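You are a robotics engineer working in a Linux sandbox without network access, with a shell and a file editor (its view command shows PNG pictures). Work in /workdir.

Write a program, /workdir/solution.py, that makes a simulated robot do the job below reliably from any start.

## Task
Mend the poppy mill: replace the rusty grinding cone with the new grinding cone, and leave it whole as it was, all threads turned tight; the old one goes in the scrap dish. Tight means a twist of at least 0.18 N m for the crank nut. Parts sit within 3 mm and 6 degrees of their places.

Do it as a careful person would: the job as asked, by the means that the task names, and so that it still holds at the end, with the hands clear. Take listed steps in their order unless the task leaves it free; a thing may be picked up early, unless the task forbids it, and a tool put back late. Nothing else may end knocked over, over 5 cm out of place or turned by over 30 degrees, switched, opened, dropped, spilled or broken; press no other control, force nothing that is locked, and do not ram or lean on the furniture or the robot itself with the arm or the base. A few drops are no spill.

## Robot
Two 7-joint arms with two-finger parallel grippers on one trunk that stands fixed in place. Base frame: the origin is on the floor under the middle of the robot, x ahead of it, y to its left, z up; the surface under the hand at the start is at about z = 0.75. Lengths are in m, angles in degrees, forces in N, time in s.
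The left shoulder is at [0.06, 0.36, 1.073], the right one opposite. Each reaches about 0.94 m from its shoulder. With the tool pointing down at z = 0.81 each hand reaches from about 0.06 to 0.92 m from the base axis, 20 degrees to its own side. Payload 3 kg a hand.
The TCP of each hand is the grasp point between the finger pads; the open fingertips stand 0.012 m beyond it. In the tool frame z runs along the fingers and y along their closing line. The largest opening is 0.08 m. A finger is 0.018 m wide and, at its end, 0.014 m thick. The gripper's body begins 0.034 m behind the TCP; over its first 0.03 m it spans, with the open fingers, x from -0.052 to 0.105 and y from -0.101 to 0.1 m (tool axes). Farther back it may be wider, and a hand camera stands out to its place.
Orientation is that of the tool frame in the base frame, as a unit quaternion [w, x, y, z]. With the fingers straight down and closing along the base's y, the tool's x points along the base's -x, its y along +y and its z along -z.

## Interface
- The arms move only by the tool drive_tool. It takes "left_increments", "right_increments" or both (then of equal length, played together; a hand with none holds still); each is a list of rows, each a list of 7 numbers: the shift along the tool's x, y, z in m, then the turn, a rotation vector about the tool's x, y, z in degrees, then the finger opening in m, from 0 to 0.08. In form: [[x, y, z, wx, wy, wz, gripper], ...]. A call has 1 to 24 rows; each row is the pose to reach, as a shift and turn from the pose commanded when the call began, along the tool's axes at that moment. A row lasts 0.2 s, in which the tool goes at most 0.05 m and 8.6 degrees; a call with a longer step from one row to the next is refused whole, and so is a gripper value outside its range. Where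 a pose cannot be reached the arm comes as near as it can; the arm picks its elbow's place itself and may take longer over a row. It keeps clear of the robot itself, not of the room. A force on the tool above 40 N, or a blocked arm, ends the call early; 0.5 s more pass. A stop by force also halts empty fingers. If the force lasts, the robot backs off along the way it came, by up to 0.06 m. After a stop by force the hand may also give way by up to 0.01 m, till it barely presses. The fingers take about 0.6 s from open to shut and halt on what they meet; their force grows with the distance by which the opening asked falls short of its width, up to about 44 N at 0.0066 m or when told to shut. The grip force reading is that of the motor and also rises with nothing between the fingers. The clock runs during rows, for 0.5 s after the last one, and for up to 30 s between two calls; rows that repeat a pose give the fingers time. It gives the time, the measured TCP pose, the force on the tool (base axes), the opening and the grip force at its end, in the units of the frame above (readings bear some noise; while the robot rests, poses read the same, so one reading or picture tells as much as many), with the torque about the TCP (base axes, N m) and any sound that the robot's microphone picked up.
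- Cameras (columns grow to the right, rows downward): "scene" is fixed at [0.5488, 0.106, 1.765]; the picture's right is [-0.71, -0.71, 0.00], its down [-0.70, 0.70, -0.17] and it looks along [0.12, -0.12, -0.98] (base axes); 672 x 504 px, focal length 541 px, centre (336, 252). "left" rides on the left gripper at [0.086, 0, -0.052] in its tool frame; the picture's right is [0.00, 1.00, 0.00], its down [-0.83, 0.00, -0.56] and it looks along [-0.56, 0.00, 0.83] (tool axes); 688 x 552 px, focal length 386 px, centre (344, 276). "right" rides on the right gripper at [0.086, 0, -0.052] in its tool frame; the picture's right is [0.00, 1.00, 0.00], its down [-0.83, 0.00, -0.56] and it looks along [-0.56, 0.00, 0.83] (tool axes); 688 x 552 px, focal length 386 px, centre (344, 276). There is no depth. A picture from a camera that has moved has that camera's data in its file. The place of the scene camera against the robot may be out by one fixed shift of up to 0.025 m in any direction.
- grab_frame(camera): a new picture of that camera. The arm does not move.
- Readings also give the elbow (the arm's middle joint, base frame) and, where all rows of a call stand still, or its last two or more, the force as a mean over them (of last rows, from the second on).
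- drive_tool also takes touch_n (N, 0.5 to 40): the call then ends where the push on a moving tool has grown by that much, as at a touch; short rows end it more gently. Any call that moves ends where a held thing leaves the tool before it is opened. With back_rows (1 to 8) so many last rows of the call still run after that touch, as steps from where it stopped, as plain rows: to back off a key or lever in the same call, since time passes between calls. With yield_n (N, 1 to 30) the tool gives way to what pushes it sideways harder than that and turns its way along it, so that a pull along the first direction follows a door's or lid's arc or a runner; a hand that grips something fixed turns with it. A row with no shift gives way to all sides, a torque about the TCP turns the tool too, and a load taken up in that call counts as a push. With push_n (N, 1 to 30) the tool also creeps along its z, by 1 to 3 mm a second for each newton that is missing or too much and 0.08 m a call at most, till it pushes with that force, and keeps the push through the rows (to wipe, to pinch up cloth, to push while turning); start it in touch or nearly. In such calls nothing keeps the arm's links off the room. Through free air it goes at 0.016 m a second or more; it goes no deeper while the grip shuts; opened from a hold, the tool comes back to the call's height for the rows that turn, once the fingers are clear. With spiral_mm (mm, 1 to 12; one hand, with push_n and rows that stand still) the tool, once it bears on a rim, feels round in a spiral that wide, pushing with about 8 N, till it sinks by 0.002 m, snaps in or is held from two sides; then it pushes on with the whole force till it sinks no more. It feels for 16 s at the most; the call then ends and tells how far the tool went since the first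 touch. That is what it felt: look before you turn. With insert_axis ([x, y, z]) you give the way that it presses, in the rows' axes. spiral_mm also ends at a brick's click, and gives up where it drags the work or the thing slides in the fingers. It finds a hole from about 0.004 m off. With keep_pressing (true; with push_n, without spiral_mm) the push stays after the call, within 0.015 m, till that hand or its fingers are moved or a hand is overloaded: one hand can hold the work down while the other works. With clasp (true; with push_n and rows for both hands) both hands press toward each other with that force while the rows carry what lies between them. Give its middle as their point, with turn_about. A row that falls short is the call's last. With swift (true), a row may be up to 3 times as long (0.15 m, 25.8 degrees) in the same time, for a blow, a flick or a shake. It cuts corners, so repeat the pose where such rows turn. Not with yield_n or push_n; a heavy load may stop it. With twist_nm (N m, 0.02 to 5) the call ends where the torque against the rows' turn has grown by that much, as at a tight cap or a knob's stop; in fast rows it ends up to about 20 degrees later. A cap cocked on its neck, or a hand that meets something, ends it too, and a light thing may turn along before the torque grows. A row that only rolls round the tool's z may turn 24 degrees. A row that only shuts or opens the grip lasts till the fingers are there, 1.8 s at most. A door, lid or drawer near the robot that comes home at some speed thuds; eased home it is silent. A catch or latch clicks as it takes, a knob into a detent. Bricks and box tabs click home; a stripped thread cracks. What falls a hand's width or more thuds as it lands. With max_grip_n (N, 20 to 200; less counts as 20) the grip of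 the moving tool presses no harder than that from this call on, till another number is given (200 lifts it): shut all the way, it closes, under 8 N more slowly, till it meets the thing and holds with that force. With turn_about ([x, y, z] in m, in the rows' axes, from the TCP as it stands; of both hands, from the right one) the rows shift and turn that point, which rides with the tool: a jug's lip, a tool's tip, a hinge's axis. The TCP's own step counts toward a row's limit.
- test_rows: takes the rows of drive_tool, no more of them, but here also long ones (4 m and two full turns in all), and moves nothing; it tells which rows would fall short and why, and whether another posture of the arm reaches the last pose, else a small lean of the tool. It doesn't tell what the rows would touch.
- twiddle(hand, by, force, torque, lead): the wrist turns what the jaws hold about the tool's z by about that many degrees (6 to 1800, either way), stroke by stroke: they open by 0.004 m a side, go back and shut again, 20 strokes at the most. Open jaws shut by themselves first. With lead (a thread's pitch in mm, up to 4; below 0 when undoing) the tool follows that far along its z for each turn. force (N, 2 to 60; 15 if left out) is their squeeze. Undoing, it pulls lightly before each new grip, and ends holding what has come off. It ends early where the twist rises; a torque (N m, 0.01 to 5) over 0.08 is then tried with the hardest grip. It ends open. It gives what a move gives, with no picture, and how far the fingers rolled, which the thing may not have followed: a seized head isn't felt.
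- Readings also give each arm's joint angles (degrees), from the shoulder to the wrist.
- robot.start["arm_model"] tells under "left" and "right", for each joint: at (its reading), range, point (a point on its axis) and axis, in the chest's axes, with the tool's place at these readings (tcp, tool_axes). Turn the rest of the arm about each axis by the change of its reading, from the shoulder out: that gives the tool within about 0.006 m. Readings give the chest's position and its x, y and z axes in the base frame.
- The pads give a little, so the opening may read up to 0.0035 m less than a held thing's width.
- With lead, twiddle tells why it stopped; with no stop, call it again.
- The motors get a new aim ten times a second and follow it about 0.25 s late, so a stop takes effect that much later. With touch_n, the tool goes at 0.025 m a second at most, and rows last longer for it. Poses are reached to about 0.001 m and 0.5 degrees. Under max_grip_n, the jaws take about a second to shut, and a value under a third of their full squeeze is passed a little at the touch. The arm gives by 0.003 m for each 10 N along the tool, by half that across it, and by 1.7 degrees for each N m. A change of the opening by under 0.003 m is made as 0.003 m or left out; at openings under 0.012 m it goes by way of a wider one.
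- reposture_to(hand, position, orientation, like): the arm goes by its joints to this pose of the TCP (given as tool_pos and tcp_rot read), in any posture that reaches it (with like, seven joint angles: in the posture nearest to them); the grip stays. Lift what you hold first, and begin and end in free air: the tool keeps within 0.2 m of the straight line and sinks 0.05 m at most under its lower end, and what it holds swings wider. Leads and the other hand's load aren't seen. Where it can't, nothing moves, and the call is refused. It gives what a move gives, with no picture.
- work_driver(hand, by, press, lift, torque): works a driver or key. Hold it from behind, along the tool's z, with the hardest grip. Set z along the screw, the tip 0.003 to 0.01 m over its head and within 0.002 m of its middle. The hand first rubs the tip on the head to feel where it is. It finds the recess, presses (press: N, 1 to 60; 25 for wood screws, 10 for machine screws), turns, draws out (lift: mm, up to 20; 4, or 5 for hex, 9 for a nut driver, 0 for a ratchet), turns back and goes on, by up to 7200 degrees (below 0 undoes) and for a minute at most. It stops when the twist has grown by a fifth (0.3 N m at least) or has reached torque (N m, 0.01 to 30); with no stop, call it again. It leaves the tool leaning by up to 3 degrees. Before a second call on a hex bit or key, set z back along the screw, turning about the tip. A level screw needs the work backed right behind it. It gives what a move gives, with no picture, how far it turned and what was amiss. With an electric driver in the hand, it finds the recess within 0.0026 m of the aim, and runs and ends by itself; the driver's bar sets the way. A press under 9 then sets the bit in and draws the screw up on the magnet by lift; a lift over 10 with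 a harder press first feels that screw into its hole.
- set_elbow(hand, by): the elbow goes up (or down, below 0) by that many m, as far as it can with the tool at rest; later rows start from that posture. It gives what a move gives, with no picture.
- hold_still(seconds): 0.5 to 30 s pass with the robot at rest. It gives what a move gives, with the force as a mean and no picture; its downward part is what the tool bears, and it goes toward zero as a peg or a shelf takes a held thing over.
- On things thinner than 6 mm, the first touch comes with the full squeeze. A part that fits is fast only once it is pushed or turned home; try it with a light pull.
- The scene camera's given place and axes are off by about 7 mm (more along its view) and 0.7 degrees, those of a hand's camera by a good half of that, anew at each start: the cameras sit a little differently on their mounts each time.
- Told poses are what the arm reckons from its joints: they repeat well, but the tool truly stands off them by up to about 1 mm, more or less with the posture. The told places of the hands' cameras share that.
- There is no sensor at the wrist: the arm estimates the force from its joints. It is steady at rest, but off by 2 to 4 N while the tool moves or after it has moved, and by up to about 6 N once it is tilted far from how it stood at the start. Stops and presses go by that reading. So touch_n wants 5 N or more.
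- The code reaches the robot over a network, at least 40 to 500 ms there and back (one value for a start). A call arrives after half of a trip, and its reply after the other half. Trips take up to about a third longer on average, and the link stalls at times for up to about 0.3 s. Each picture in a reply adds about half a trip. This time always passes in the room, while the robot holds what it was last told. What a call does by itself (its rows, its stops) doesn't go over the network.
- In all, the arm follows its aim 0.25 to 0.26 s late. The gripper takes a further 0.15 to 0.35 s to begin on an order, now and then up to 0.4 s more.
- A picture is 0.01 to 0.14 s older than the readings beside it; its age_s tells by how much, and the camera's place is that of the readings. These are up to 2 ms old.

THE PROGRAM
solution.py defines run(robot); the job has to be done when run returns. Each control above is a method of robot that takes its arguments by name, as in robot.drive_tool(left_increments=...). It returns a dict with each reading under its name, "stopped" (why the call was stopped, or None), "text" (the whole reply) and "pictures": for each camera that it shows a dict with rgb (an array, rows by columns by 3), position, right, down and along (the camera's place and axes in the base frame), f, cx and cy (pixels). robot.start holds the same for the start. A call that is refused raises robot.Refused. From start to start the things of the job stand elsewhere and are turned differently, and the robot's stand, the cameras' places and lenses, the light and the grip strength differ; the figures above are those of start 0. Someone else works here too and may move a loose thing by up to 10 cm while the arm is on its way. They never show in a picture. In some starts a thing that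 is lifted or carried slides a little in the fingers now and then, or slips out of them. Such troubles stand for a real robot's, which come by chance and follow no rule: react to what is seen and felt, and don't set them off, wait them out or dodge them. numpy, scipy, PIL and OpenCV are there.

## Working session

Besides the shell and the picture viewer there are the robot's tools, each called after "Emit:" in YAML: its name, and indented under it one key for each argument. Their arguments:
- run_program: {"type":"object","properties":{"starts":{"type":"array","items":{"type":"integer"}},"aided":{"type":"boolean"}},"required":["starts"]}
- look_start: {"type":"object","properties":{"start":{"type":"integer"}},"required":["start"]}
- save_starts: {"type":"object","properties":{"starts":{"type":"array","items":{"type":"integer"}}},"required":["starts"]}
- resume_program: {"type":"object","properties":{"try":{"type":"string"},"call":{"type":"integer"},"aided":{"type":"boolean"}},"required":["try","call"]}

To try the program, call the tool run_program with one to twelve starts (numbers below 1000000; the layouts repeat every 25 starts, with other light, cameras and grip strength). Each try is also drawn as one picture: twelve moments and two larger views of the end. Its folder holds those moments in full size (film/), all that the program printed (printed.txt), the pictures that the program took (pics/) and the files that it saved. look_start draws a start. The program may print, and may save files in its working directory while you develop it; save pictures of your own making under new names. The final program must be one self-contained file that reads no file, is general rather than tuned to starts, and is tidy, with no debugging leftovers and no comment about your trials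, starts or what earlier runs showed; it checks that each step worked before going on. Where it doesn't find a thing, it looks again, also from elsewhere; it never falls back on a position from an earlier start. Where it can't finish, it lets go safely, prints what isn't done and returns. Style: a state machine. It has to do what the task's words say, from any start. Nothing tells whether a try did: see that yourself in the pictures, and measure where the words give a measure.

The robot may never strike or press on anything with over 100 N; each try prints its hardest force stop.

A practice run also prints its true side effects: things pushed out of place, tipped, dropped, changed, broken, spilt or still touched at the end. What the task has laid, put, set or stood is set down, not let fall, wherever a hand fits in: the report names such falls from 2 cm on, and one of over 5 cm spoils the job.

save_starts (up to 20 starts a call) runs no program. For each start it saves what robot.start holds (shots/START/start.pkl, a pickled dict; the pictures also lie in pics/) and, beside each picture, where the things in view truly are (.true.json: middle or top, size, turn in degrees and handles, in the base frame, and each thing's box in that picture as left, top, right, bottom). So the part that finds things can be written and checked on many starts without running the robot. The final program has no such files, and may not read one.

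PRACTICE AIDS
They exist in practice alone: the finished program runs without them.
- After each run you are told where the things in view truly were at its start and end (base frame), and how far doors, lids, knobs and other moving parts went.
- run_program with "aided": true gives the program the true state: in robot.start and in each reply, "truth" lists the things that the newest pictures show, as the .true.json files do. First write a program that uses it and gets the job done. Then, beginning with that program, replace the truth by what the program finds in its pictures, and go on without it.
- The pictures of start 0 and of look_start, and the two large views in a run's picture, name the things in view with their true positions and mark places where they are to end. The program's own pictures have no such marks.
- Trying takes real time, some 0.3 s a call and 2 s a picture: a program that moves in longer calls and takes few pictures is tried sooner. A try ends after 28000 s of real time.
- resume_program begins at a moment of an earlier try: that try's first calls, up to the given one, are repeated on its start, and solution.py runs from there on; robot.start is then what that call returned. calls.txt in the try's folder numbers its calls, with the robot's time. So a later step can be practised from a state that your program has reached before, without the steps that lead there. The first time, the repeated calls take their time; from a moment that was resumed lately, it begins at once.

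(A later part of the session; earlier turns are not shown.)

Emit:
run_program:
  starts: [130,200,201,202,203,204,205,206,207,208,209,210]
  aided: true

```text
start 130: the program ran to its end; ended at 984 s after 384 calls; force stops 0; side effects: none; picture: runs/031_start130/film.png
truly, at the start (base frame, m): grinding cone middle [0.645, -0.118, 0.784], turned 54.0 degrees; bearing bridge middle [0.765, -0.08, 0.871], turned -90.0 degrees; mill crank middle [0.765, -0.121, 0.897], turned -90.0 degrees; crank nut middle [0.765, -0.08, 0.898], turned -90.0 degrees; rusty grinding cone middle [0.765, -0.08, 0.844], turned -90.0 degrees; dish top [0.71, 0.125, 0.766], turned -90.0 degrees; scrap dish middle [0.71, 0.125, 0.771], turned -90.0 degrees
truly, at the end (base frame, m): grinding cone middle [0.645, -0.118, 0.784], turned 54.0 degrees; bearing bridge middle [0.575, -0.221, 0.754], turned -90.0 degrees; mill crank middle [0.576, -0.001, 0.771], turned -90.0 degrees; crank nut middle [0.65, -0.08, 0.77], turned -42.0 degrees; rusty grinding cone middle [0.496, -0.121, 0.772], turned 174.0 degrees; dish top [0.71, 0.125, 0.766], turned -90.0 degrees
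BLIND
The crank nut slipped out of the fingers.
The rusty grinding cone slipped out of the fingers.
The rusty cone can't go into the scrap dish as things stand.
The rusty cone can't go into the scrap dish as things stand.
The rusty cone can't go into the scrap dish as things stand.
The rusty cone can't go into the scrap dish as things stand.
The rusty grinding cone slipped out of the fingers.
The rusty cone can't go into the scrap dish as things stand.
The rusty cone can't go into the scrap dish as things stand.
The rusty cone can't go into the scrap dish as things stand.
The rusty cone can't go into the scrap dish as things stand.
Stopped: The rusty cone can't go into the scrap dish as things stand. Not done: the new grinding cone isn't in its place, the bearing bridge isn't in its place, the crank isn't in its place, the crank nut isn't in its place, the crank nut isn't tight, the rusty cone isn't in the scrap dish.
calls 384 clock 983

start 200: the program ran to its end; ended at 633 s after 174 calls; force stops 0; side effects: none; picture: runs/031_start200/film.png
truly, at the start (base frame, m): grinding cone middle [0.633, -0.185, 0.784], turned 134.0 degrees; bearing bridge middle [0.765, 0.02, 0.871], turned -90.0 degrees; mill crank middle [0.765, -0.022, 0.897], turned -90.0 degrees; crank nut middle [0.765, 0.02, 0.898], turned -90.0 degrees; rusty grinding cone middle [0.765, 0.02, 0.844], turned -90.0 degrees; dish top [0.71, 0.225, 0.766], turned -90.0 degrees; scrap dish middle [0.71, 0.225, 0.771], turned -90.0 degrees; poppy mill middle [0.765, 0.02, 0.832], turned -90.0 degrees
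truly, at the end (base frame, m): grinding cone middle [0.765, 0.021, 0.844], turned 147.0 degrees; bearing bridge middle [0.764, 0.021, 0.871], turned -90.0 degrees; mill crank middle [0.764, -0.021, 0.897], turned -91.0 degrees; crank nut middle [0.764, 0.021, 0.898], turned -119.0 degrees; rusty grinding cone middle [0.709, 0.229, 0.788], turned -90.0 degrees; dish top [0.71, 0.225, 0.766], turned -90.0 degrees
The mill is mended and the rusty cone lies in the scrap dish.
calls 174 clock 633

start 201: the program ran to its end; ended at 674 s after 216 calls; force stops 0; side effects: none; picture: runs/031_start201/film.png
truly, at the start (base frame, m): grinding cone middle [0.695, -0.246, 0.784], turned -116.0 degrees; bearing bridge middle [0.765, -0.08, 0.871], turned -90.0 degrees; mill crank middle [0.765, -0.122, 0.897], turned -90.0 degrees; crank nut middle [0.765, -0.08, 0.898], turned -90.0 degrees; rusty grinding cone middle [0.765, -0.08, 0.844], turned -90.0 degrees; dish top [0.71, 0.125, 0.766], turned -90.0 degrees; scrap dish middle [0.71, 0.125, 0.771], turned -90.0 degrees; poppy mill middle [0.765, -0.08, 0.832], turned -90.0 degrees
truly, at the end (base frame, m): grinding cone middle [0.765, -0.08, 0.844], turned -118.0 degrees; bearing bridge middle [0.765, -0.08, 0.871], turned -90.0 degrees; mill crank middle [0.765, -0.122, 0.897], turned -91.0 degrees; crank nut middle [0.765, -0.08, 0.898], turned 60.0 degrees; rusty grinding cone middle [0.703, 0.116, 0.788], turned -90.0 degrees; dish top [0.71, 0.125, 0.766], turned -90.0 degrees
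The new grinding cone slipped out of the fingers.
The bearing bridge isn't where it was expected.
The bearing bridge slipped out of the fingers.
The mill is mended and the rusty cone lies in the scrap dish.
calls 216 clock 674

start 202: the program ran to its end; ended at 630 s after 188 calls; force stops 0; side effects: none; picture: runs/031_start202/film.png
truly, at the start (base frame, m): grinding cone middle [0.696, -0.208, 0.784], turned 126.0 degrees; bearing bridge middle [0.765, 0.02, 0.871], turned -90.0 degrees; mill crank middle [0.765, -0.022, 0.897], turned -90.0 degrees; crank nut middle [0.765, 0.02, 0.898], turned -90.0 degrees; rusty grinding cone middle [0.765, 0.02, 0.844], turned -90.0 degrees; dish top [0.71, 0.225, 0.766], turned -90.0 degrees; scrap dish middle [0.71, 0.225, 0.771], turned -90.0 degrees
truly, at the end (base frame, m): grinding cone middle [0.765, 0.02, 0.844], turned 126.0 degrees; bearing bridge middle [0.765, 0.02, 0.871], turned -90.0 degrees; mill crank middle [0.765, -0.021, 0.897], turned -90.0 degrees; crank nut middle [0.765, 0.02, 0.898], turned -118.0 degrees; rusty grinding cone middle [0.707, 0.229, 0.788], turned -90.0 degrees; dish top [0.71, 0.225, 0.766], turned -90.0 degrees
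The mill is mended and the rusty cone lies in the scrap dish.
calls 188 clock 630

start 203: the program ran to its end; ended at 614 s after 170 calls; force stops 0; side effects: none; picture: runs/031_start203/film.png
truly, at the start (base frame, m): grinding cone middle [0.638, -0.216, 0.784], turned 93.0 degrees; bearing bridge middle [0.765, -0.08, 0.871], turned -90.0 degrees; mill crank middle [0.765, -0.121, 0.897], turned -90.0 degrees; crank nut middle [0.765, -0.08, 0.898], turned -90.0 degrees; rusty grinding cone middle [0.765, -0.08, 0.844], turned -90.0 degrees; dish top [0.71, 0.125, 0.766], turned -90.0 degrees; scrap dish middle [0.71, 0.125, 0.771], turned -90.0 degrees; poppy mill middle [0.765, -0.08, 0.832], turned -90.0 degrees
truly, at the end (base frame, m): grinding cone middle [0.765, -0.08, 0.844], turned 109.0 degrees; bearing bridge middle [0.766, -0.08, 0.871], turned -90.0 degrees; mill crank middle [0.766, -0.121, 0.897], turned -88.0 degrees; crank nut middle [0.765, -0.08, 0.898], turned 66.0 degrees; rusty grinding cone middle [0.701, 0.119, 0.788], turned -90.0 degrees; dish top [0.71, 0.125, 0.766], turned -90.0 degrees
The mill is mended and the rusty cone lies in the scrap dish.
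calls 170 clock 614

start 204: the program ran to its end; ended at 632 s after 171 calls; force stops 0; side effects: none; picture: runs/031_start204/film.png
truly, at the start (base frame, m): grinding cone middle [0.705, -0.199, 0.784], turned 165.0 degrees; bearing bridge middle [0.765, -0.08, 0.871], turned -90.0 degrees; mill crank middle [0.765, -0.122, 0.897], turned -90.0 degrees; crank nut middle [0.765, -0.08, 0.898], turned -90.0 degrees; rusty grinding cone middle [0.765, -0.08, 0.844], turned -90.0 degrees; dish top [0.71, 0.125, 0.766], turned -90.0 degrees; scrap dish middle [0.71, 0.125, 0.771], turned -90.0 degrees
truly, at the end (base frame, m): grinding cone middle [0.765, -0.081, 0.844], turned 167.0 degrees; bearing bridge middle [0.766, -0.08, 0.871], turned -90.0 degrees; mill crank middle [0.766, -0.122, 0.897], turned -89.0 degrees; crank nut middle [0.765, -0.08, 0.898], turned 64.0 degrees; rusty grinding cone middle [0.699, 0.116, 0.788], turned -90.0 degrees; dish top [0.71, 0.125, 0.766], turned -90.0 degrees
The mill is mended and the rusty cone lies in the scrap dish.
calls 171 clock 631

start 205: the program ran to its end; ended at 687 s after 191 calls; force stops 0; side effects: none; picture: runs/031_start205/film.png
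truly, at the start (base frame, m): grinding cone middle [0.645, -0.118, 0.784], turned 54.0 degrees; bearing bridge middle [0.765, -0.08, 0.871], turned -90.0 degrees; mill crank middle [0.765, -0.121, 0.897], turned -90.0 degrees; crank nut middle [0.765, -0.08, 0.898], turned -90.0 degrees; rusty grinding cone middle [0.765, -0.08, 0.844], turned -90.0 degrees; dish top [0.71, 0.125, 0.766], turned -90.0 degrees; scrap dish middle [0.71, 0.125, 0.771], turned -90.0 degrees
truly, at the end (base frame, m): grinding cone middle [0.765, -0.08, 0.844], turned 53.0 degrees; bearing bridge middle [0.765, -0.08, 0.871], turned -90.0 degrees; mill crank middle [0.764, -0.122, 0.897], turned -90.0 degrees; crank nut middle [0.765, -0.08, 0.898], turned 24.0 degrees; rusty grinding cone middle [0.7, 0.118, 0.788], turned -89.0 degrees; dish top [0.71, 0.125, 0.766], turned -90.0 degrees
The crank has turned away from its place.
The mill is mended and the rusty cone lies in the scrap dish.
calls 191 clock 686

start 206: the program ran to its end; ended at 586 s after 166 calls; force stops 0; side effects: none; picture: runs/031_start206/film.png
truly, at the start (base frame, m): grinding cone middle [0.699, -0.057, 0.784], turned 158.0 degrees; bearing bridge middle [0.765, 0.07, 0.871], turned -90.0 degrees; mill crank middle [0.765, 0.029, 0.897], turned -90.0 degrees; crank nut middle [0.765, 0.07, 0.898], turned -90.0 degrees; rusty grinding cone middle [0.765, 0.07, 0.844], turned -90.0 degrees; dish top [0.71, 0.275, 0.766], turned -90.0 degrees; scrap dish middle [0.71, 0.275, 0.771], turned -90.0 degrees; poppy mill middle [0.765, 0.07, 0.832], turned -90.0 degrees; mill work board middle [0.795, 0.07, 0.756], turned -90.0 degrees
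truly, at the end (base frame, m): grinding cone middle [0.765, 0.07, 0.844], turned 168.0 degrees; bearing bridge middle [0.766, 0.07, 0.871], turned -90.0 degrees; mill crank middle [0.766, 0.029, 0.897], turned -88.0 degrees; crank nut middle [0.765, 0.07, 0.898], turned -116.0 degrees; rusty grinding cone middle [0.709, 0.276, 0.788], turned -90.0 degrees; dish top [0.71, 0.275, 0.766], turned -90.0 degrees
The mill is mended and the rusty cone lies in the scrap dish.
calls 166 clock 586

start 207: the program ran to its end; ended at 689 s after 183 calls; force stops 0; side effects: none; picture: runs/031_start207/film.png
truly, at the start (base frame, m): grinding cone middle [0.642, -0.051, 0.784], turned 161.0 degrees; bearing bridge middle [0.765, 0.02, 0.871], turned -90.0 degrees; mill crank middle [0.765, -0.022, 0.897], turned -90.0 degrees; crank nut middle [0.765, 0.02, 0.898], turned -90.0 degrees; rusty grinding cone middle [0.765, 0.02, 0.844], turned -90.0 degrees; dish top [0.71, 0.225, 0.766], turned -90.0 degrees; scrap dish middle [0.71, 0.225, 0.771], turned -90.0 degrees; poppy mill middle [0.765, 0.02, 0.832], turned -90.0 degrees
truly, at the end (base frame, m): grinding cone middle [0.765, 0.02, 0.844], turned 170.0 degrees; bearing bridge middle [0.766, 0.02, 0.871], turned -90.0 degrees; mill crank middle [0.766, -0.022, 0.897], turned -89.0 degrees; crank nut middle [0.765, 0.02, 0.898], turned -117.0 degrees; rusty grinding cone middle [0.703, 0.231, 0.788], turned -90.0 degrees; dish top [0.71, 0.225, 0.766], turned -90.0 degrees; scrap dish middle [0.71, 0.225, 0.771], turned -90.0 degrees
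The bearing bridge slipped out of the fingers.
The mill is mended and the rusty cone lies in the scrap dish.
calls 183 clock 688

start 208: the program ran to its end; ended at 687 s after 188 calls; force stops 0; side effects: none; picture: runs/031_start208/film.png
truly, at the start (base frame, m): grinding cone middle [0.785, -0.051, 0.784], turned -112.0 degrees; bearing bridge middle [0.815, 0.12, 0.871], turned -90.0 degrees; mill crank middle [0.815, 0.078, 0.897], turned -90.0 degrees; crank nut middle [0.815, 0.12, 0.898], turned -90.0 degrees; rusty grinding cone middle [0.815, 0.12, 0.844], turned -90.0 degrees; dish top [0.76, 0.325, 0.766], turned -90.0 degrees; scrap dish middle [0.76, 0.325, 0.771], turned -90.0 degrees; poppy mill middle [0.815, 0.12, 0.832], turned -90.0 degrees
truly, at the end (base frame, m): grinding cone middle [0.815, 0.12, 0.844], turned -112.0 degrees; bearing bridge middle [0.816, 0.12, 0.871], turned -90.0 degrees; mill crank middle [0.816, 0.079, 0.897], turned -88.0 degrees; crank nut middle [0.815, 0.12, 0.898], turned -118.0 degrees; rusty grinding cone middle [0.761, 0.326, 0.788], turned -90.0 degrees; dish top [0.76, 0.325, 0.766], turned -90.0 degrees
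The mill is mended and the rusty cone lies in the scrap dish.
calls 188 clock 686

start 209: the program ran to its end; ended at 722 s after 213 calls; force stops 0; side effects: none; picture: runs/031_start209/film.png
truly, at the start (base frame, m): grinding cone middle [0.727, -0.151, 0.784], turned 21.0 degrees; bearing bridge middle [0.765, 0.02, 0.871], turned -90.0 degrees; mill crank middle [0.765, -0.022, 0.897], turned -90.0 degrees; crank nut middle [0.765, 0.02, 0.898], turned -90.0 degrees; rusty grinding cone middle [0.765, 0.02, 0.844], turned -90.0 degrees; dish top [0.71, 0.225, 0.766], turned -90.0 degrees; scrap dish middle [0.71, 0.225, 0.771], turned -90.0 degrees
truly, at the end (base frame, m): grinding cone middle [0.765, 0.02, 0.844], turned 25.0 degrees; bearing bridge middle [0.765, 0.02, 0.871], turned -90.0 degrees; mill crank middle [0.764, -0.022, 0.897], turned -91.0 degrees; crank nut middle [0.765, 0.02, 0.898], turned -133.0 degrees; rusty grinding cone middle [0.708, 0.227, 0.788], turned -90.0 degrees; dish top [0.71, 0.225, 0.766], turned -90.0 degrees
The crank has turned away from its place.
The mill is mended and the rusty cone lies in the scrap dish.
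calls 213 clock 722

start 210: the program ran to its end; ended at 1660 s after 361 calls; force stops 0; side effects: none; picture: runs/031_start210/film.png
truly, at the start (base frame, m): grinding cone middle [0.656, -0.138, 0.784], turned -47.0 degrees; bearing bridge middle [0.765, 0.02, 0.871], turned -90.0 degrees; mill crank middle [0.765, -0.021, 0.897], turned -90.0 degrees; crank nut middle [0.765, 0.02, 0.898], turned -90.0 degrees; rusty grinding cone middle [0.765, 0.02, 0.844], turned -90.0 degrees; dish top [0.71, 0.225, 0.766], turned -90.0 degrees; scrap dish middle [0.71, 0.225, 0.771], turned -90.0 degrees
truly, at the end (base frame, m): grinding cone middle [0.763, 0.02, 0.844], turned -26.0 degrees; bearing bridge middle [0.763, 0.02, 0.871], turned -90.0 degrees; mill crank middle [0.764, -0.021, 0.897], turned -90.0 degrees; crank nut middle [0.763, 0.02, 0.898], turned 75.0 degrees; rusty grinding cone middle [0.708, 0.227, 0.788], turned -90.0 degrees; dish top [0.71, 0.225, 0.766], turned -90.0 degrees
The crank nut isn't where it was expected.
The crank nut isn't where it was expected.
The mill isn't whole yet.
The crank nut hasn't come tight.
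The mill is mended and the rusty cone lies in the scrap dish.
calls 361 clock 1659
```

```bash
cd /workdir; cat dev/lg.sh; grep -v '^\[[0-9 ]*\]    ' runs/031_start130/log.txt | cut -c1-220 | sed -n 1,110p
```

```text
#!/bin/bash
# lg.sh RUN from to : condensed log
awk -v a=${2:-0} -v b=${3:-9999} '{n=$1; sub(/\[/,"",n); if (n+0>=a && n+0<=b) print}' /workdir/runs/$1/log.txt | grep -v '^\[[0-9]* [0-9]*\]    [lr] ' | sed -e "s/{'hand': '[a-z]*', //; s/'force': 25, //; s/, 'lead': [-0-9.]*}//; s/recognise_on_spindle/spindle/; s/ col\[.*//; s/ grinding cone/ cone/g; s/bearing bridge/bridge/g; s/  */ /g" | cut -c1-${4:-210}
[0 0] STATE survey None
[6 9]   fit_mill q0.89 [765.2 -81.8 761.8] y-89.9 t0.0 (0.3s)
[6 9] STATE measure None
[9 17]   fit_mill q0.93 [765.2 -79.5 763. ] y-89.9 t0.0 (0.5s)
[15 29]   measure_mill [764.8 -79.8 762.6] y-90.3 t0.0 was [765.2 -79.5 763. ] y-89.9 t0.0 eye moved [-0.3  0.4 -0.2] true [0.765, -0.08, 0.832] (0.4s)
[15 29]   fit_mill q0.00 [ 725.3 -119.3  762.6] y-90.3 t0.0 (0.4s)
[15 29] STATE take_stock None
[17 33]   find_board [796.8 -82.7 762.6] y-90.3 t0.0 (0.1s)
[17 33]   fit_dish q0.11 [ 670.3 -366.6  762.5] y-15.2 t0.0 true [0.71, 0.125, 0.771] (0.0s)
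[17 33]   fit_dish q1.00 [711.4 122.5 765.5] y0.3 t0.0 true [0.71, 0.125, 0.771] (0.0s)
[17 33] STATE unscrew crank nut
[23 232] STATE lift crank nut
[25 234]   measure_hold crank nut q0.77 was [-0.4  0.3 14. ] now [ 1.7 -0.2 18. ] t0.8 [766.5 -78.8 910.9] y-90.3 t0.2 ERR [2.5 1.2 1.9] true [764. -80. 917.] y110.0 t2 (0.2s)
[25 234] STATE park crank nut
[27 241] STATE after_slip crank nut
[28 242] MISHAP The crank nut slipped out of the fingers.
[28 242] STATE search crank nut
[31 246]   follow_mill q0.00 [764.8 -79.8 762.6] y-90.3 t0.0 was [764.8 -79.8 762.6] y-90.3 t0.0 true None (0.1s)
[31 246] STATE seek_mill crank nut
[41 266]   follow_mill q0.99 [765.  -80.1 762.6] y-90.2 t0.0 was [764.8 -79.8 762.6] y-90.3 t0.0 true [0.765, -0.08, 0.832] (0.1s)
[41 266]   likely_places [637.  -81.1]r60 [764.9 -80.1]r90 [624.9 -80.1]r100 [ 624.9 -220.1]r100 [624.9  59.9]r100 [484.9 -80.1]r100 last [637.2 -81.1 915.4] true [650. -80. 770.] y-42.0 t0 (0.0s)
[41 266] STATE search_at crank nut [637.  -81.1 924.4]
[48 282]   spot crank nut askew=False q0.92 [649.8 -79.8 763.1] y-61.5 t3.5 | q0.91 [650.  -81.1 763.4] y-179.4 t2.2 ERR [-0.1 -0.2  1.1] true [650. -80. 770.] y-42.0 t0 (4.0s)
[48 282] STATE pick crank
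[48 282]   plan crank right h0 lean0 askew0 open+20 at [0. 0. 7.]
[50 288]   recognise_on_spindle crank q0.88 [764.7 -80.  876.7] y-90.1 t0.3 ERR [-0.3 -0.5  0.5] true [ 765. -121.  897.] y-90.0 t0 col[44.2 17.7  6.4] (0.3s)
[50 288]   plan crank right h0 lean0 askew0 open+20 at [0. 0. 7.]
[53 295] STATE lift crank
[55 298]   measure_hold crank q0.88 was [ 0.3  0.7 14.2] now [ 0.2  0.1 14.2] t0.3 [764.8 -81.3 914.7] y-90.2 t0.7 ERR [-0.2 -0.8  0.4] true [ 765. -122.  935.] y-91.0 t0 (0.2s)
[55 298] STATE park crank
[58 303]   measure_hold crank q0.91 was [ 0.2  0.1 14.2] now [ 0.1  0.  14.2] t0.3 [574.7  40.2 775.6] y-90.0 t0.3 ERR [-0.3 -0.3  0.4] true [575.  -1. 796.] y-90.0 t0 (0.2s)
[58 303]   lower lean0 [574.8  40.9 750.5] y-89.9 t0.0
[64 313]   recognise crank q0.92 [575.4  41.2 750.6] y-90.6 t0.4 ERR [-1.1  0.7  0.4] true [576.  -1. 771.] y-90.0 t0 col[30.  10.3  4.2] (0.2s)
[64 313] STATE pick bearing bridge
[64 313]   plan bearing bridge right h0 lean0 askew0 open+20 at [0. 0. 6.]
[68 319]   recognise_on_spindle bearing bridge q0.98 [764.6 -80.  867.7] y-90.3 t0.2 ERR [-0.4  0.   1.2] true [765. -80. 871.] y-90.0 t0 col[88.7 74.2 18. ] (0.1s)
[68 319]   plan bearing bridge right h0 lean0 askew0 open+20 at [0. 0. 6.]
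[71 325] STATE lift bearing bridge
[73 329]   measure_hold bearing bridge q0.97 was [-0.4  0.7 10.6] now [-0.8 -0.1 11. ] t0.1 [764.4 -80.  914.9] y-90.4 t0.1 ERR [-0.6 -0.   0.4] true [765. -80. 919.] y-90.0 t0 (0.1s)
[73 329] STATE park bearing bridge
[77 335]   measure_hold bearing bridge q0.87 was [-0.8 -0.1 11. ] now [-0.9 -0.1 11. ] t0.2 [ 575.1 -220.7  777. ] y-89.9 t0.3 ERR [0.1 0.2 0.5] true [ 575. -221.  781.] y-90.0 t0 (0.2s)
[77 335]   lower lean0 [ 574.9 -220.1  751.9] y-89.9 t0.0
[82 343]   recognise bearing bridge q1.00 [ 575.3 -220.8  750.6] y-89.9 t0.3 ERR [0.3 0.2 1.1] true [ 575. -221.  754.] y-90.0 t0 col[103.7  86.7  21.7] (0.1s)
[82 343] STATE pick rusty grinding cone
[82 343]   plan rusty grinding cone right h0 lean0 askew0 open+20 at [ 0.   0.  14.3]
[85 350]   recognise_on_spindle rusty grinding cone q0.57 [764.7 -80.  823.6] y-89.9 t0.8 ERR [-0.6 -0.1  1.6] true [765. -80. 844.] y-90.0 t0 col[6.5 4.7 4. ] (0.1s)
[85 350]   plan rusty grinding cone right h0 lean1 askew0 open+20 at [ 0.1  0.  13.5]
[88 358] STATE lift rusty grinding cone
[91 365]   measure_hold rusty grinding cone q0.84 was [ 0.3  0.2 46.4] now [-0.2 -0.1 47. ] t0.3 [764.6 -80.6 914.6] y-89.9 t0.9 ERR [-0.7  0.2  1.6] true [765. -81. 935.] y-90.0 t0 (0.2s)
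[91 365] STATE scrap rusty grinding cone
[92 367] STATE after_slip rusty grinding cone
[93 369] MISHAP The rusty grinding cone slipped out of the fingers.
[93 369] STATE search rusty grinding cone
[96 374]   follow_mill q0.00 [764.9 -80.1 762.8] y-89.9 t0.0 was [764.9 -80.1 762.8] y-89.9 t0.0 true None (0.0s)
[96 374] STATE seek_mill rusty grinding cone
[106 394]   follow_mill q0.96 [764.9 -79.7 762.7] y-90.0 t0.0 was [764.9 -80.1 762.8] y-89.9 t0.0 true [0.765, -0.08, 0.832] (0.1s)
[106 394]   likely_places [708.3  81.7]r60 [764.9 -79.9]r90 [764.9  60.1]r100 [624.9  60.1]r100 [764.9 200.1]r100 [624.9 200.1]r100 last [708.4  81.8 914.2] true [713.  39. 784.] y-54.0 t0 (0.0s)
[106 394] STATE search_at rusty grinding cone [708.3  81.7 930.2]
[113 410]   spot rusty grinding cone askew=False q0.88 [712.4  39.2 763.5] y0.0 t0.5 | q0.51 [699.6  38.7 806. ] y-114.3 t179.2 ERR [-0.8  0.3  1.5] true [713.  39. 784.] y-54.0 t0 (3.1s)
[113 410]   spot rusty grinding cone askew=True q0.88 [712.2  39.1 763.7] y51.6 t0.5 | q0.88 [712.4  39.2 763.5] y0.0 t0.5 ERR [-0.9  0.2  1.7] true [713.  39. 784.] y-54.0 t0 (6.3s)
[113 410] STATE search_at rusty grinding cone [764.9 -79.9 762.8]
[122 438]   recognise_on_spindle rusty grinding cone q0.11 [764.9 -79.8 846.4] y-90.1 t0.3 ERR [  51.8 -118.9   84.4] true [713.  39. 784.] y-54.0 t0 col[11.9  8.9  8. ] (0.2s)
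[122 438]   spot rusty grinding cone askew=False q0.40 [ 672.  -121.5  874.6] y24.9 t111.0 | q0.35 [720.5  -6.9 835.6] y-160.4 t50.0 ERR [ -22.5 -151.5   82.7] true [713.  39. 784.] y-54.0 t0 (9.2s)
[122 438]   spot rusty grinding cone askew=True q0.38 [ 816.9 -126.8  801.3] y-43.4 t140.7 | q0.32 [860.2 -60.5 884.1] y-170.3 t114.2 ERR [ 113.1 -176.3    0.3] true [713.  39. 784.] y-54.0 t0 (14.4s)
[122 438] STATE search_at rusty grinding cone [764.9  60.1 762.8]
[130 480]   spot rusty grinding cone askew=False q0.91 [712.4  38.5 762.4] y-0.0 t0.4 | q0.53 [719.6  61.9 782.8] y-87.7 t110.2 ERR [-0.7 -0.5  0.4] true [713.  39. 784.] y-54.0 t0 (4.1s)
[130 480]   spot rusty grinding cone askew=True q0.91 [712.4  38.5 762.4] y-0.0 t0.4 | q0.90 [712.8  38.7 762.2] y-154.3 t1.4 ERR [-0.7 -0.5  0.4] true [713.  39. 784.] y-54.0 t0 (6.0s)
[130 480] STATE pick rusty grinding cone
[130 480]   plan rusty grinding cone right h0 lean0 askew0 open+20 at [0. 0. 6.]
[134 500]   recognise rusty grinding cone q0.89 [712.8  39.2 762.9] y-0.0 t0.5 ERR [-0.3  0.4  0.9] true [713.  39. 784.] y-54.0 t0 col[25.  10.6  6.9] (0.1s)
[134 500]   plan rusty grinding cone right h0 lean1 askew0 open+20 at [ 0. -0.  6.]
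[137 506] STATE lift rusty grinding cone
[139 508]   measure_hold rusty grinding cone q0.84 was [-0.6 -0.2 39. ] now [ 0.3 -0.1 39. ] t0.3 [713.1  40.  782.8] y0.0 t0.6 ERR [0.2 1.2 0.8] true [713.  39. 804.] y-54.0 t0 (0.2s)
[139 508] STATE scrap rusty grinding cone
[143 512]   measure_hold rusty grinding cone q0.86 was [ 0.3 -0.1 39. ] now [ 0.2 -0.2 39.1] t0.4 [702.  115.4 794.6] y-0.1 t0.1 ERR [0.  0.3 0.6] true [702. 115. 816.] y-54.0 t0 (0.2s)
[143 512]   fit_dish q0.00 None true [0.71, 0.125, 0.771] (0.1s)
[143 512] MISHAP The rusty cone can't go into the scrap dish as things stand.
[143 512] STATE park rusty grinding cone
[147 518]   measure_hold rusty grinding cone q0.85 was [ 0.2 -0.2 39.1] now [ 0.3 -0.2 39.1] t0.5 [ 494.8 -119.9  775.4] y0.0 t0.2 ERR [-0.2  1.1  0.4] true [ 495. -121.  797.] y-54.0 t0 (0.2s)
[147 518]   lower lean0 [ 494.9 -119.9  750.6] y-0.0 t0.0
[152 526]   recognise rusty grinding cone q0.87 [ 495.5 -119.8  751. ] y-0.0 t0.5 ERR [0.5 0.4 1. ] true [ 495. -120.  772.] y-54.0 t0 col[26.8 11.3  7.3] (0.1s)
[152 526] STATE seek_dish rusty grinding cone
[155 531]   fit_dish q0.00 [ 970.9 -721.   762.8] y-45.0 t0.0 true None (0.1s)
[155 531]   fit_dish q0.00 [ 970.6 -723.2  762.8] y-45.0 t0.0 true None (0.0s)
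[155 531]   fit_dish q0.00 [ 970.2 -725.4  762.8] y-45.0 t0.0 true None (0.0s)
[155 531]   fit_dish q0.00 [ 969.9 -727.5  762.8] y-45.0 t0.0 true None (0.0s)
[155 531]   fit_dish q0.00 [ 970.9 -705.   762.8] y-45.0 t0.0 true None (0.0s)
[155 531]   fit_dish q0.00 [ 970.5 -707.1  762.8] y-45.0 t0.0 true None (0.0s)
[155 531]   fit_dish q0.00 [ 970.2 -709.3  762.8] y-45.0 t0.0 true None (0.0s)
[155 531]   fit_dish q0.00 [ 969.9 -711.5  762.8] y-45.0 t0.0 true None (0.0s)
[157 535]   fit_dish q1.00 [708.4 124.4 766. ] y-0.2 t0.0 true [0.71, 0.125, 0.771] (0.1s)
[157 535]   fit_dish q0.00 None true [0.71, 0.125, 0.771] (0.0s)
[157 535] STATE pick rusty grinding cone
[157 535]   plan rusty grinding cone right h0 lean1 askew0 open+20 at [0. 0. 6.]
[160 543]   recognise rusty grinding cone q0.91 [ 495.1 -120.2  750.7] y-0.0 t0.4 ERR [-0.  -0.2  0.7] true [ 495. -120.  772.] y-54.0 t0 col[20.8  7.3  4.7] (0.1s)
[160 543]   plan rusty grinding cone right h0 lean0 askew0 open+20 at [0. 0. 6.]
[163 548] STATE lift rusty grinding cone
[165 550]   measure_hold rusty grinding cone q0.82 was [ 0.4 -0.2 39.3] now [-0.2 -0.1 39.4] t0.2 [ 494.3 -120.2  770.4] y-0.0 t0.3 ERR [-0.8  0.8  0.4] true [ 495. -121.  792.] y-54.0 t0 (0.1s)
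[165 550] STATE scrap rusty grinding cone
[169 556]   measure_hold rusty grinding cone q0.88 was [-0.2 -0.1 39.4] now [-0.3 -0.1 39.5] t0.2 [698.1 117.2 794.5] y-0.1 t0.2 ERR [-0.8  0.2  0.5] true [699. 117. 816.] y-54.0 t0 (0.2s)
[169 556]   fit_dish q0.00 None true [0.71, 0.125, 0.771] (0.1s)
[169 556] MISHAP The rusty cone can't go into the scrap dish as things stand.
[169 556] STATE park rusty grinding cone
[173 562]   measure_hold rusty grinding cone q0.78 was [-0.3 -0.1 39.5] now [-0.2 -0.1 39.5] t0.2 [ 493.6 -120.3  775.3] y-0.0 t0.2 ERR [-0.3  0.6  0.3] true [ 494. -121.  797.] y-54.0 t1 (0.2s)
[173 562]   lower lean0 [ 494.9 -119.9  750.6] y-0.0 t0.0
[178 570]   recognise rusty grinding cone q0.89 [ 494.7 -120.4  750.8] y-0.0 t0.4 ERR [-0.5 -0.4  0.8] true [ 495. -120.  772.] y-54.0 t0 col[21.1  7.4  4.8] (0.1s)
[178 570] STATE seek_dish rusty grinding cone
[181 575]   fit_dish q0.00 [ 970.9 -721.   762.8] y-45.0 t0.0 true None (0.0s)
[181 575]   fit_dish q0.00 [ 970.6 -723.2  762.8] y-45.0 t0.0 true None (0.0s)
[181 575]   fit_dish q0.00 [ 970.2 -725.4  762.8] y-45.0 t0.0 true None (0.0s)
```

```bash
cd /workdir; grep -v '^\[[0-9 ]*\]    [lr] ' runs/031_start210/log.txt | cut -c1-260 | sed -n '60,190p'
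```

```text
[94 350]   measure_hold new grinding cone q0.90 was [ 0.7 -0.  39.5] now [ 0.8  0.1 39.4] t0.0 [765.1  21.2 911.5] y10.5 t0.1 ERR [0.2 1.1 1.5] true [765.  20. 932.] y-36.0 t0 (0.2s)
[94 350]   follow_mill q0.93 [765.6  21.1 763.8] y-89.6 t0.0 was [765.3  21.2 763.7] y-89.7 t0.0 true [0.765, 0.02, 0.832] (0.1s)
[100 367]   recognise_on_spindle new grinding cone q0.95 [765.6  21.5 824.7] y-89.7 t0.2 ERR [-0.4  1.4  2.7] true [766.  20. 844.] y-26.0 t0 col[46.3 44.8 42.9] (0.1s)
[100 367] STATE pick bearing bridge
[100 367]   plan bearing bridge left h0 lean0 askew0 open+20 at [-0.  -0.   9.2]
[104 373]   recognise bearing bridge q0.99 [535.2 -19.  751.4] y-44.5 t0.4 ERR [1.2 1.  1.9] true [534. -20. 754.] y-45.0 t0 col[57.5 34.8  6.9] (0.1s)
[104 373]   plan bearing bridge left h0 lean0 askew0 open+20 at [-0.  -0.   9.2]
[107 379] STATE lift bearing bridge
[109 380]   measure_hold bearing bridge q0.98 was [ 0.8 -0.2 13.3] now [ 0.7  0.1 13.8] t0.0 [534.9 -19.1 771.4] y-44.4 t0.3 ERR [ 0.9 -0.1  0.9] true [534. -19. 775.] y-45.0 t0 (0.2s)
[109 380] STATE fit bearing bridge
[113 386]   measure_hold bearing bridge q0.97 was [ 0.7  0.1 13.8] now [ 0.7  0.  13.8] t0.0 [765.1  20.7 912.2] y-89.8 t0.1 ERR [0.1 0.7 1.7] true [765.  20. 915.] y-90.0 t0 (0.1s)
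[113 386]   follow_mill q0.95 [765.4  20.8 763.7] y-89.7 t0.0 was [765.3  21.2 763.7] y-89.7 t0.0 true [0.765, 0.02, 0.832] (0.1s)
[118 394]   recognise_on_spindle bearing bridge q0.94 [765.4  21.1 868.7] y-89.8 t0.4 ERR [0.4 1.1 2.2] true [765.  20. 871.] y-90.0 t0 col[49.3 30.5  6.5] (0.1s)
[118 394] STATE pick crank
[118 394]   plan crank left h0 lean0 askew0 open+20 at [0. 0. 7.]
[122 401]   recognise crank q0.91 [574.4 201.9 751.2] y-89.3 t0.6 ERR [0.6 0.5 1.2] true [574. 160. 771.] y-90.0 t0 col[37.7 15.5  6.3] (0.2s)
[122 401]   plan crank left h0 lean1 askew0 open+20 at [-0.  -0.   7.2]
[125 408] STATE lift crank
[127 409]   measure_hold crank q0.88 was [ 0.5 -0.3 13.1] now [ 0.5  0.  13.4] t0.4 [574.4 201.2 771.5] y-89.5 t0.5 ERR [ 0.6 -0.3  1.4] true [574. 160. 791.] y-90.0 t0 (0.3s)
[127 409] STATE fit crank
[131 415]   measure_hold crank q0.85 was [ 0.5  0.  13.4] now [ 0.9 -0.  13.3] t0.6 [765.2  20.8 912.4] y-89.7 t0.2 ERR [0.5 0.4 1.5] true [765. -21. 932.] y-90.0 t1 (0.3s)
[131 415]   follow_mill q0.97 [765.5  20.8 763.6] y-89.7 t0.0 was [765.3  21.2 763.7] y-89.7 t0.0 true [0.765, 0.02, 0.832] (0.1s)
[136 423]   recognise_on_spindle crank q0.91 [765.7  21.3 877.6] y-89.7 t0.6 ERR [0.7 0.8 1.4] true [765. -21. 897.] y-90.0 t0 col[41.1 18.1  7.8] (0.3s)
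[136 423] STATE pick crank nut
[136 423]   plan crank nut left h0 lean0 askew0 open+20 at [-0. -0.  3.]
[139 428]   recognise crank nut q0.95 [575.8  40.1 751. ] y153.2 t0.5 ERR [0.8 0.  1. ] true [575.  40. 758.] y-9.0 t0 col[10.1  8.5  7.1] (0.1s)
[139 428]   plan crank nut left h0 lean0 askew0 open+20 at [0. 0. 3.]
[142 434] STATE lift crank nut
[144 436]   measure_hold crank nut q0.83 was [ 0.4  0.1 13.5] now [ 1.2  0.  13.3] t0.5 [575.7  40.  772. ] y153.3 t0.8 ERR [0.7 0.9 2. ] true [575.  39. 778.] y-9.0 t0 (0.2s)
[144 436] STATE fit crank nut
[148 441]   measure_hold crank nut q0.86 was [ 1.2  0.  13.3] now [ 1.5  0.  13.1] t0.7 [765.5  21.1 912.2] y160.5 t0.2 ERR [-0.5  1.   2.2] true [766.  20. 918.] y-2.0 t1 (0.2s)
[148 441]   follow_mill q0.95 [765.3  20.9 763.6] y-89.5 t0.0 was [765.3  21.2 763.7] y-89.7 t0.0 true [0.765, 0.02, 0.832] (0.1s)
[154 466]   recognise_on_spindle crank nut q0.42 [765.4  21.2 898.2] y-89.7 t0.2 ERR [2.4 1.2 0.2] true [763.  20. 906.] y-2.0 t0 col[11.1  9.4  7.4] (0.1s)
[154 466] MISHAP The crank nut isn't where it was expected.
[154 466] STATE search crank nut
[157 472]   follow_mill q0.92 [764.2  21.4 763.7] y-89.8 t0.0 was [765.3  21.2 763.7] y-89.7 t0.0 true None (0.1s)
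[157 472]   likely_places [765.3  21.2]r90 [508.2 248. ]r35 [398.9  84.9]r35 [398.3 153.8]r35 [523.6 328. ]r35 [419.4 226.7]r35 last [765.3  21.2 899.7] true [763.  20. 906.] y-2.0 t0 (0.0s)
[157 472] STATE search_at crank nut [765.3  21.2 763.7]
[166 491]   recognise_on_spindle crank nut q0.78 [765.1  21.1 898.8] y-89.7 t1.1 ERR [2.  1.1 0.8] true [763.  20. 906.] y-2.0 t0 col[28.8 26.3 23.1] (0.2s)
[166 491]   spot crank nut askew=False q0.93 [763.2  21.  899.6] y0.1 t0.5 | q0.93 [763.2  21.  899.6] y-179.8 t0.6 ERR [0.3 1.1 1.5] true [763.  20. 906.] y-2.0 t0 (7.1s)
[166 491] STATE screw crank nut
[169 568]    TW {'hand': 'left', 'by': 1800, 'force': 25, 'torque': 0.28, 'lead': 1.25} -> [763.7  21.3 909.4] f[0.  0.2 0.5] gap40.5 gf0.1 q7 -189.5 ['fingers rolled: 920.0', 'strokes: 6']
[170 634]    TW {'hand': 'left', 'by': 1600, 'force': 25, 'torque': 0.28, 'lead': 1.25} -> [763.6  21.3 905.9] f[ 0.2  0.1 -0.3] gap39.4 gf0.0 q7 -190.4 ['fingers rolled: 900.0', 'strokes: 6']
[171 683]    TW {'hand': 'left', 'by': 592, 'force': 25, 'torque': 0.28, 'lead': 1.25} -> [763.4  21.1 905.4] f[1.  0.9 1. ] gap39.6 gf0.0 q7 -78.2 ['fingers rolled: 480.0', 'strokes: 5', 'stopped: the twist at the wrist rose to the torque asked for']
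[174 685]   recognise_on_spindle crank nut q0.47 [765.3  21.2 890.6] y-89.7 t0.1 ERR [2.3 1.2 0.6] true [763.  20. 898.] y-132.0 t0 col[16.9 15.1 13.5] (0.0s)
[174 685] MISHAP The crank nut isn't where it was expected.
[174 685] STATE search crank nut
[177 690]   follow_mill q0.92 [764.2  21.3 763.7] y-89.7 t0.0 was [765.3  21.2 763.7] y-89.7 t0.0 true None (0.1s)
[177 690]   likely_places [765.3  21.2]r90 [505.  249.8]r35 [399.4  87.5]r35 [432.8 214.1]r35 [397.5 155.3]r35 [502.2 341.7]r35 last [765.3  21.2 891.4] true [763.  20. 898.] y-132.0 t0 (0.0s)
[177 690] STATE search_at crank nut [765.3  21.2 763.7]
[186 710]   recognise_on_spindle crank nut q0.61 [765.1  21.2 891.7] y-89.7 t0.2 ERR [2.1 1.2 1.7] true [763.  20. 898.] y-132.0 t0 col[30.3 27.7 25.2] (0.2s)
[186 710]   spot crank nut askew=False q0.87 [762.7  21.4 891.6] y-39.7 t0.7 | q0.87 [762.6  21.1 891.6] y61.5 t1.5 ERR [-0.2  1.4  1.6] true [763.  20. 898.] y-132.0 t0 (4.4s)
[186 710] STATE inspect crank nut
[189 721]   recognise_on_spindle bearing bridge q0.89 [765.1  21.9 866.1] y-89.3 t0.4 ERR [ 3.1  1.8 -0.4] true [762.  20. 871.] y-90.0 t0 col[27.8 20.1 10.3] (0.1s)
[189 721] MISHAP The mill isn't whole yet.
[189 721] STATE unscrew crank nut
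[192 791]    TW {'hand': 'left', 'by': -1800, 'force': 25, 'torque': 1.0, 'lead': -1.25} -> [763.   20.6 908.2] f[ 1.8  0.7 -1.5] gap41.5 gf0.1 q7 97.6 ['fingers rolled: -820.0', 'strokes: 6']
[193 855]    TW {'hand': 'left', 'by': -1800, 'force': 25, 'torque': 1.0, 'lead': -1.25} -> [763.   20.5 911. ] f[0.8 0.3 0.6] gap39.6 gf0.2 q7 97.5 ['fingers rolled: -720.0', 'strokes: 5']
[194 917]    TW {'hand': 'left', 'by': -1800, 'force': 25, 'torque': 1.0, 'lead': -1.25} -> [763.1  20.8 914.3] f[ 0.4  1.1 -0.4] gap39.6 gf0.0 q7 97.8 ['fingers rolled: -720.0', 'strokes: 5']
[195 936]    TW {'hand': 'left', 'by': -1800, 'force': 25, 'torque': 1.0, 'lead': -1.25} -> [763.4  21.  919.8] f[ 1.   0.4 -0.1] gap25.7 gf24.0 q7 97.8 ['fingers rolled: -180.0', 'strokes: 2', 'stopped: it has come off its thread and is still held']
[196 937] STATE lift crank nut
[198 938]   measure_hold crank nut q0.85 was [-0.7 -2.  14. ] now [ 1.5 -0.  14.6] t0.6 [762.6  20.4 915.6] y-89.6 t0.4 ERR [-0.4  0.4  2.6] true [763.  20. 921.] y143.0 t1 (0.1s)
[198 938] STATE park crank nut
[202 945]   measure_hold crank nut q0.81 was [ 1.5 -0.  14.6] now [ 2.   0.  14.4] t0.7 [574.8  40.6 777.4] y163.2 t0.4 ERR [-1.2  1.6  2.4] true [576.  39. 783.] y36.0 t1 (0.1s)
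[202 945]   lower lean1 [575.3  41.2 751.7] y163.3 t0.0
[208 955]   recognise crank nut q0.98 [577.3  39.8 751.4] y163.3 t0.3 ERR [0.3 0.7 1.4] true [577.  39. 758.] y36.0 t0 col[16.  13.8 11.4] (0.1s)
[208 955] STATE pick crank
[208 955]   plan crank left h0 lean1 askew0 open+20 at [0. 0. 7.]
[211 960]   recognise_on_spindle crank q0.84 [764.7  21.1 877.2] y-90.7 t0.1 ERR [1.3 0.7 1.3] true [763. -21. 897.] y-90.0 t0 col[46.3 20.9  8.2] (0.4s)
[211 960]   plan crank left h0 lean0 askew0 open+20 at [0. 0. 7.]
[214 966] STATE lift crank
[216 969]   measure_hold crank q0.79 was [-0.3  1.  13.4] now [-0.3  0.1 13.3] t0.1 [764.8  20.5 915.8] y-90.5 t0.1 ERR [-0.5  0.1  1.9] true [765. -21. 935.] y-90.0 t0 (0.3s)
[216 969] STATE park crank
[219 976]   measure_hold crank q0.84 was [-0.3  0.1 13.3] now [-0.5  0.1 13.4] t0.2 [574.8 200.9 777.1] y-89.5 t0.2 ERR [ 0.1 -0.5  1.1] true [575. 160. 797.] y-89.0 t0 (0.2s)
[219 976]   lower lean0 [575.1 202.2 751.4] y-89.7 t0.0
[224 984]   recognise crank q0.93 [574.8 202.1 751.5] y-88.4 t0.5 ERR [0.8 0.6 1.3] true [575. 160. 771.] y-89.0 t0 col[37.  14.8  6.6] (0.1s)
[224 984] STATE pick bearing bridge
[224 984]   plan bearing bridge left h0 lean0 askew0 open+20 at [ 0. -0.  6.]
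[228 989]   recognise_on_spindle bearing bridge q0.57 [765.3  21.2 868.7] y-87.8 t0.3 ERR [3.3 1.1 2.2] true [762.  20. 871.] y-90.0 t0 col[48.6 29.4  5.3] (0.1s)
[228 989]   plan bearing bridge left h0 lean0 askew0 open+20 at [0. 0. 6.]
[231 995] STATE lift bearing bridge
[233 998]   measure_hold bearing bridge q0.81 was [ 1.2  1.1 10.8] now [ 1.1  0.  10.8] t0.1 [765.3  22.  916.1] y-87.5 t0.4 ERR [0.3 1.  2.6] true [765.  21. 918.] y-88.0 t0 (0.2s)
[233 998] STATE fit bearing bridge
[235 1000]   measure_hold bearing bridge q0.93 was [ 1.1  0.  10.8] now [ 0.7  0.  11.2] t0.1 [764.9  20.1 912.1] y-90.0 t0.2 ERR [-0.1  0.1  1.6] true [765.  20. 915.] y-90.0 t0 (0.2s)
[235 1000]   follow_mill q0.92 [764.6  21.  763.6] y-89.7 t0.0 was [765.3  21.2 763.7] y-89.7 t0.0 true [0.764, 0.02, 0.832] (0.1s)
[241 1013]   recognise_on_spindle bearing bridge q0.83 [765.   21.2 868.9] y-89.9 t0.5 ERR [1.  1.2 2.4] true [764.  20. 871.] y-90.0 t0 col[49.4 29.   5.6] (0.2s)
[241 1013] STATE pick crank
[241 1013]   plan crank left h0 lean1 askew0 open+20 at [0. 0. 7.]
[245 1019]   recognise crank q0.93 [574.9 202.1 751.2] y-88.3 t0.7 ERR [0.9 0.7 1. ] true [575. 160. 771.] y-89.0 t0 col[37.3 15.7  7. ] (0.2s)
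[245 1019]   plan crank left h0 lean1 askew0 open+20 at [-0.  -0.   7.3]
[248 1025] STATE lift crank
[250 1027]   measure_hold crank q0.88 was [-0.2 -0.2 14.2] now [-0.2  0.1 14.6] t0.2 [574.9 201.2 770.9] y-88.5 t0.6 ERR [0.8 0.7 0.6] true [575. 159. 791.] y-89.0 t0 (0.3s)
[250 1027] STATE fit crank
[254 1033]   measure_hold crank q0.88 was [-0.2  0.1 14.6] now [-0.1  0.  14.5] t0.4 [764.4  21.2 912.1] y-89.9 t0.5 ERR [0.6 0.6 1.8] true [764. -21. 931.] y-90.0 t1 (0.3s)
[254 1033]   follow_mill q0.96 [764.3  21.1 763.7] y-89.7 t0.0 was [765.3  21.2 763.7] y-89.7 t0.0 true [0.764, 0.02, 0.832] (0.1s)
[260 1045]   recognise_on_spindle crank q0.91 [764.8  21.  877. ] y-90.8 t0.3 ERR [1.4 0.7 1.1] true [763. -21. 897.] y-90.0 t0 col[43.1 19.3  8.1] (0.2s)
[260 1045] STATE pick crank nut
[260 1045]   plan crank nut left h0 lean0 askew0 open+20 at [0. 0. 3.]
[263 1049]   recognise crank nut q0.95 [577.1  39.5 751.3] y163.3 t0.5 ERR [0.1 0.4 1.3] true [577.  39. 758.] y36.0 t0 col[10.4  9.   7.1] (0.1s)
[263 1049]   plan crank nut left h0 lean0 askew0 open+20 at [-0.  0.  3.]
[266 1055] STATE lift crank nut
[268 1057]   measure_hold crank nut q0.84 was [ 0.3 -0.7 13.6] now [ 1.4  0.1 13.6] t0.2 [577.2  40.3 771.2] y163.3 t0.8 ERR [1.2 1.2 1.2] true [576.  39. 778.] y36.0 t0 (0.1s)
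[268 1057] STATE fit crank nut
[272 1062]   measure_hold crank nut q0.87 was [ 1.4  0.1 13.6] now [ 1.6  0.1 13.5] t0.3 [765.2  21.  911.9] y170.1 t0.2 ERR [0.1 1.  1.9] true [765.  20. 918.] y43.0 t1 (0.1s)
[272 1062]   follow_mill q0.95 [764.7  21.1 763.8] y-89.8 t0.0 was [765.3  21.2 763.7] y-89.7 t0.0 true [0.764, 0.02, 0.832] (0.1s)
[278 1075]   recognise_on_spindle crank nut q0.60 [765.3  21.2 898.9] y-89.7 t0.2 ERR [1.2 1.2 0.9] true [764.  20. 906.] y42.0 t0 col[10.7  9.1  7.2] (0.1s)
[278 1075] STATE screw crank nut
[281 1145]    TW {'hand': 'left', 'by': 1800, 'force': 25, 'torque': 0.28, 'lead': 1.25} -> [764.5  20.3 907.8] f[ 0.5  1.1 -1.5] gap39.6 gf0.1 q7 -193.0 ['fingers rolled: 1060.0', 'strokes: 7']
[282 1210]    TW {'hand': 'left', 'by': 1139, 'force': 25, 'torque': 0.28, 'lead': 1.25} -> [763.4  22.  902.9] f[-0.7  0.  -0.6] gap40.5 gf0.0 q7 -192.8 ['fingers rolled: 900.0', 'strokes: 6']
[285 1212]   recognise_on_spindle crank nut q0.93 [765.   20.8 894.5] y-89.7 t0.9 ERR [1.9 0.8 3.5] true [763.  20. 899.] y-117.0 t0 col[13.1 11.6 10.2] (0.1s)
[285 1212]   recognise_on_spindle crank q0.89 [765.5  21.1 880.5] y-89.6 t0.5 ERR [2.7 1.9 4.9] true [763. -22. 897.] y-90.0 t0 col[47.4 20.3  7.7] (0.3s)
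[285 1212] MISHAP The crank nut hasn't come tight.
[285 1212] STATE unscrew crank nut
[288 1285]    TW {'hand': 'left', 'by': -1800, 'force': 25, 'torque': 1.0, 'lead': -1.25} -> [764.   20.8 912.8] f[ 1.5  1.4 -0.4] gap39.4 gf0.1 q7 102.4 ['fingers rolled: -1030.0', 'strokes: 6']
[289 1348]    TW {'hand': 'left', 'by': -1800, 'force': 25, 'torque': 1.0, 'lead': -1.25} -> [764.1  21.6 916.4] f[0.8 0.3 0.1] gap39.4 gf0.1 q7 102.5 ['fingers rolled: -720.0', 'strokes: 5']
[290 1380]    TW {'hand': 'left', 'by': -1800, 'force': 25, 'torque': 1.0, 'lead': -1.25} -> [764.   21.8 922.8] f[-0.2  0.5  0.1] gap25.5 gf23.4 q7 102.7 ['fingers rolled: -360.0', 'strokes: 3', 'stopped: it has come off its thread and is still held']
[291 1381] STATE lift crank nut
[293 1382]   measure_hold crank nut q0.85 was [ 0.3 -1.2 14. ] now [-0.8  0.2 19.1] t0.6 [764.1  23.1 911. ] y-89.6 t0.4 ERR [0.1 3.1 1. ] true [764.  20. 918.] y-167.0 t2 (0.1s)
[293 1382] STATE fit crank nut
[295 1384]   measure_hold crank nut q0.77 was [-0.8  0.2 19.1] now [-0.8  0.1 19.2] t0.4 [765.2  21.7 912. ] y-99.2 t0.4 ERR [1.2 2.8 1. ] true [764.  19. 919.] y-176.0 t2 (0.1s)
[295 1384]   follow_mill q0.93 [763.5  21.1 763.7] y-89.7 t0.0 was [765.3  21.2 763.7] y-89.7 t0.0 true [0.763, 0.02, 0.832] (0.0s)
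[301 1398]   recognise_on_spindle crank nut q0.97 [763.7  20.9 899.7] y-89.7 t0.5 ERR [0.7 1.  1.7] true [763.  20. 906.] y-177.0 t0 col[20.8 18.7 17.3] (0.1s)
[301 1398] STATE pick crank nut
[301 1398]   plan crank nut left h0 lean0 askew0 open+20 at [-0.  0.  3.]
[303 1402]   recognise_on_spindle crank nut q0.94 [763.4  21.3 899.6] y-89.7 t0.8 ERR [0.4 1.2 1.6] true [763.  20. 906.] y-177.0 t0 col[18.  15.5 13.4] (0.1s)
[303 1402]   plan crank nut left h0 lean1 askew0 open+20 at [0. 0. 3.]
[306 1409] STATE lift crank nut
[308 1410]   measure_hold crank nut q0.84 was [ 0.5  0.  13.2] now [ 0.8  0.1 13.4] t0.2 [763.6  21.4 915.5] y-89.7 t1.0 ERR [-0.4  1.3  2.5] true [764.  20. 921.] y-177.0 t0 (0.1s)
[308 1410] STATE park crank nut
[312 1416]   measure_hold crank nut q0.87 was [ 0.8  0.1 13.4] now [ 0.9  0.1 13.3] t0.2 [574.1  41.5 776.9] y-90.0 t0.2 ERR [0.1 1.5 1.9] true [574.  40. 783.] y-177.0 t1 (0.1s)
[312 1416]   lower lean0 [573.5  41.1 751.7] y-89.8 t0.0
```

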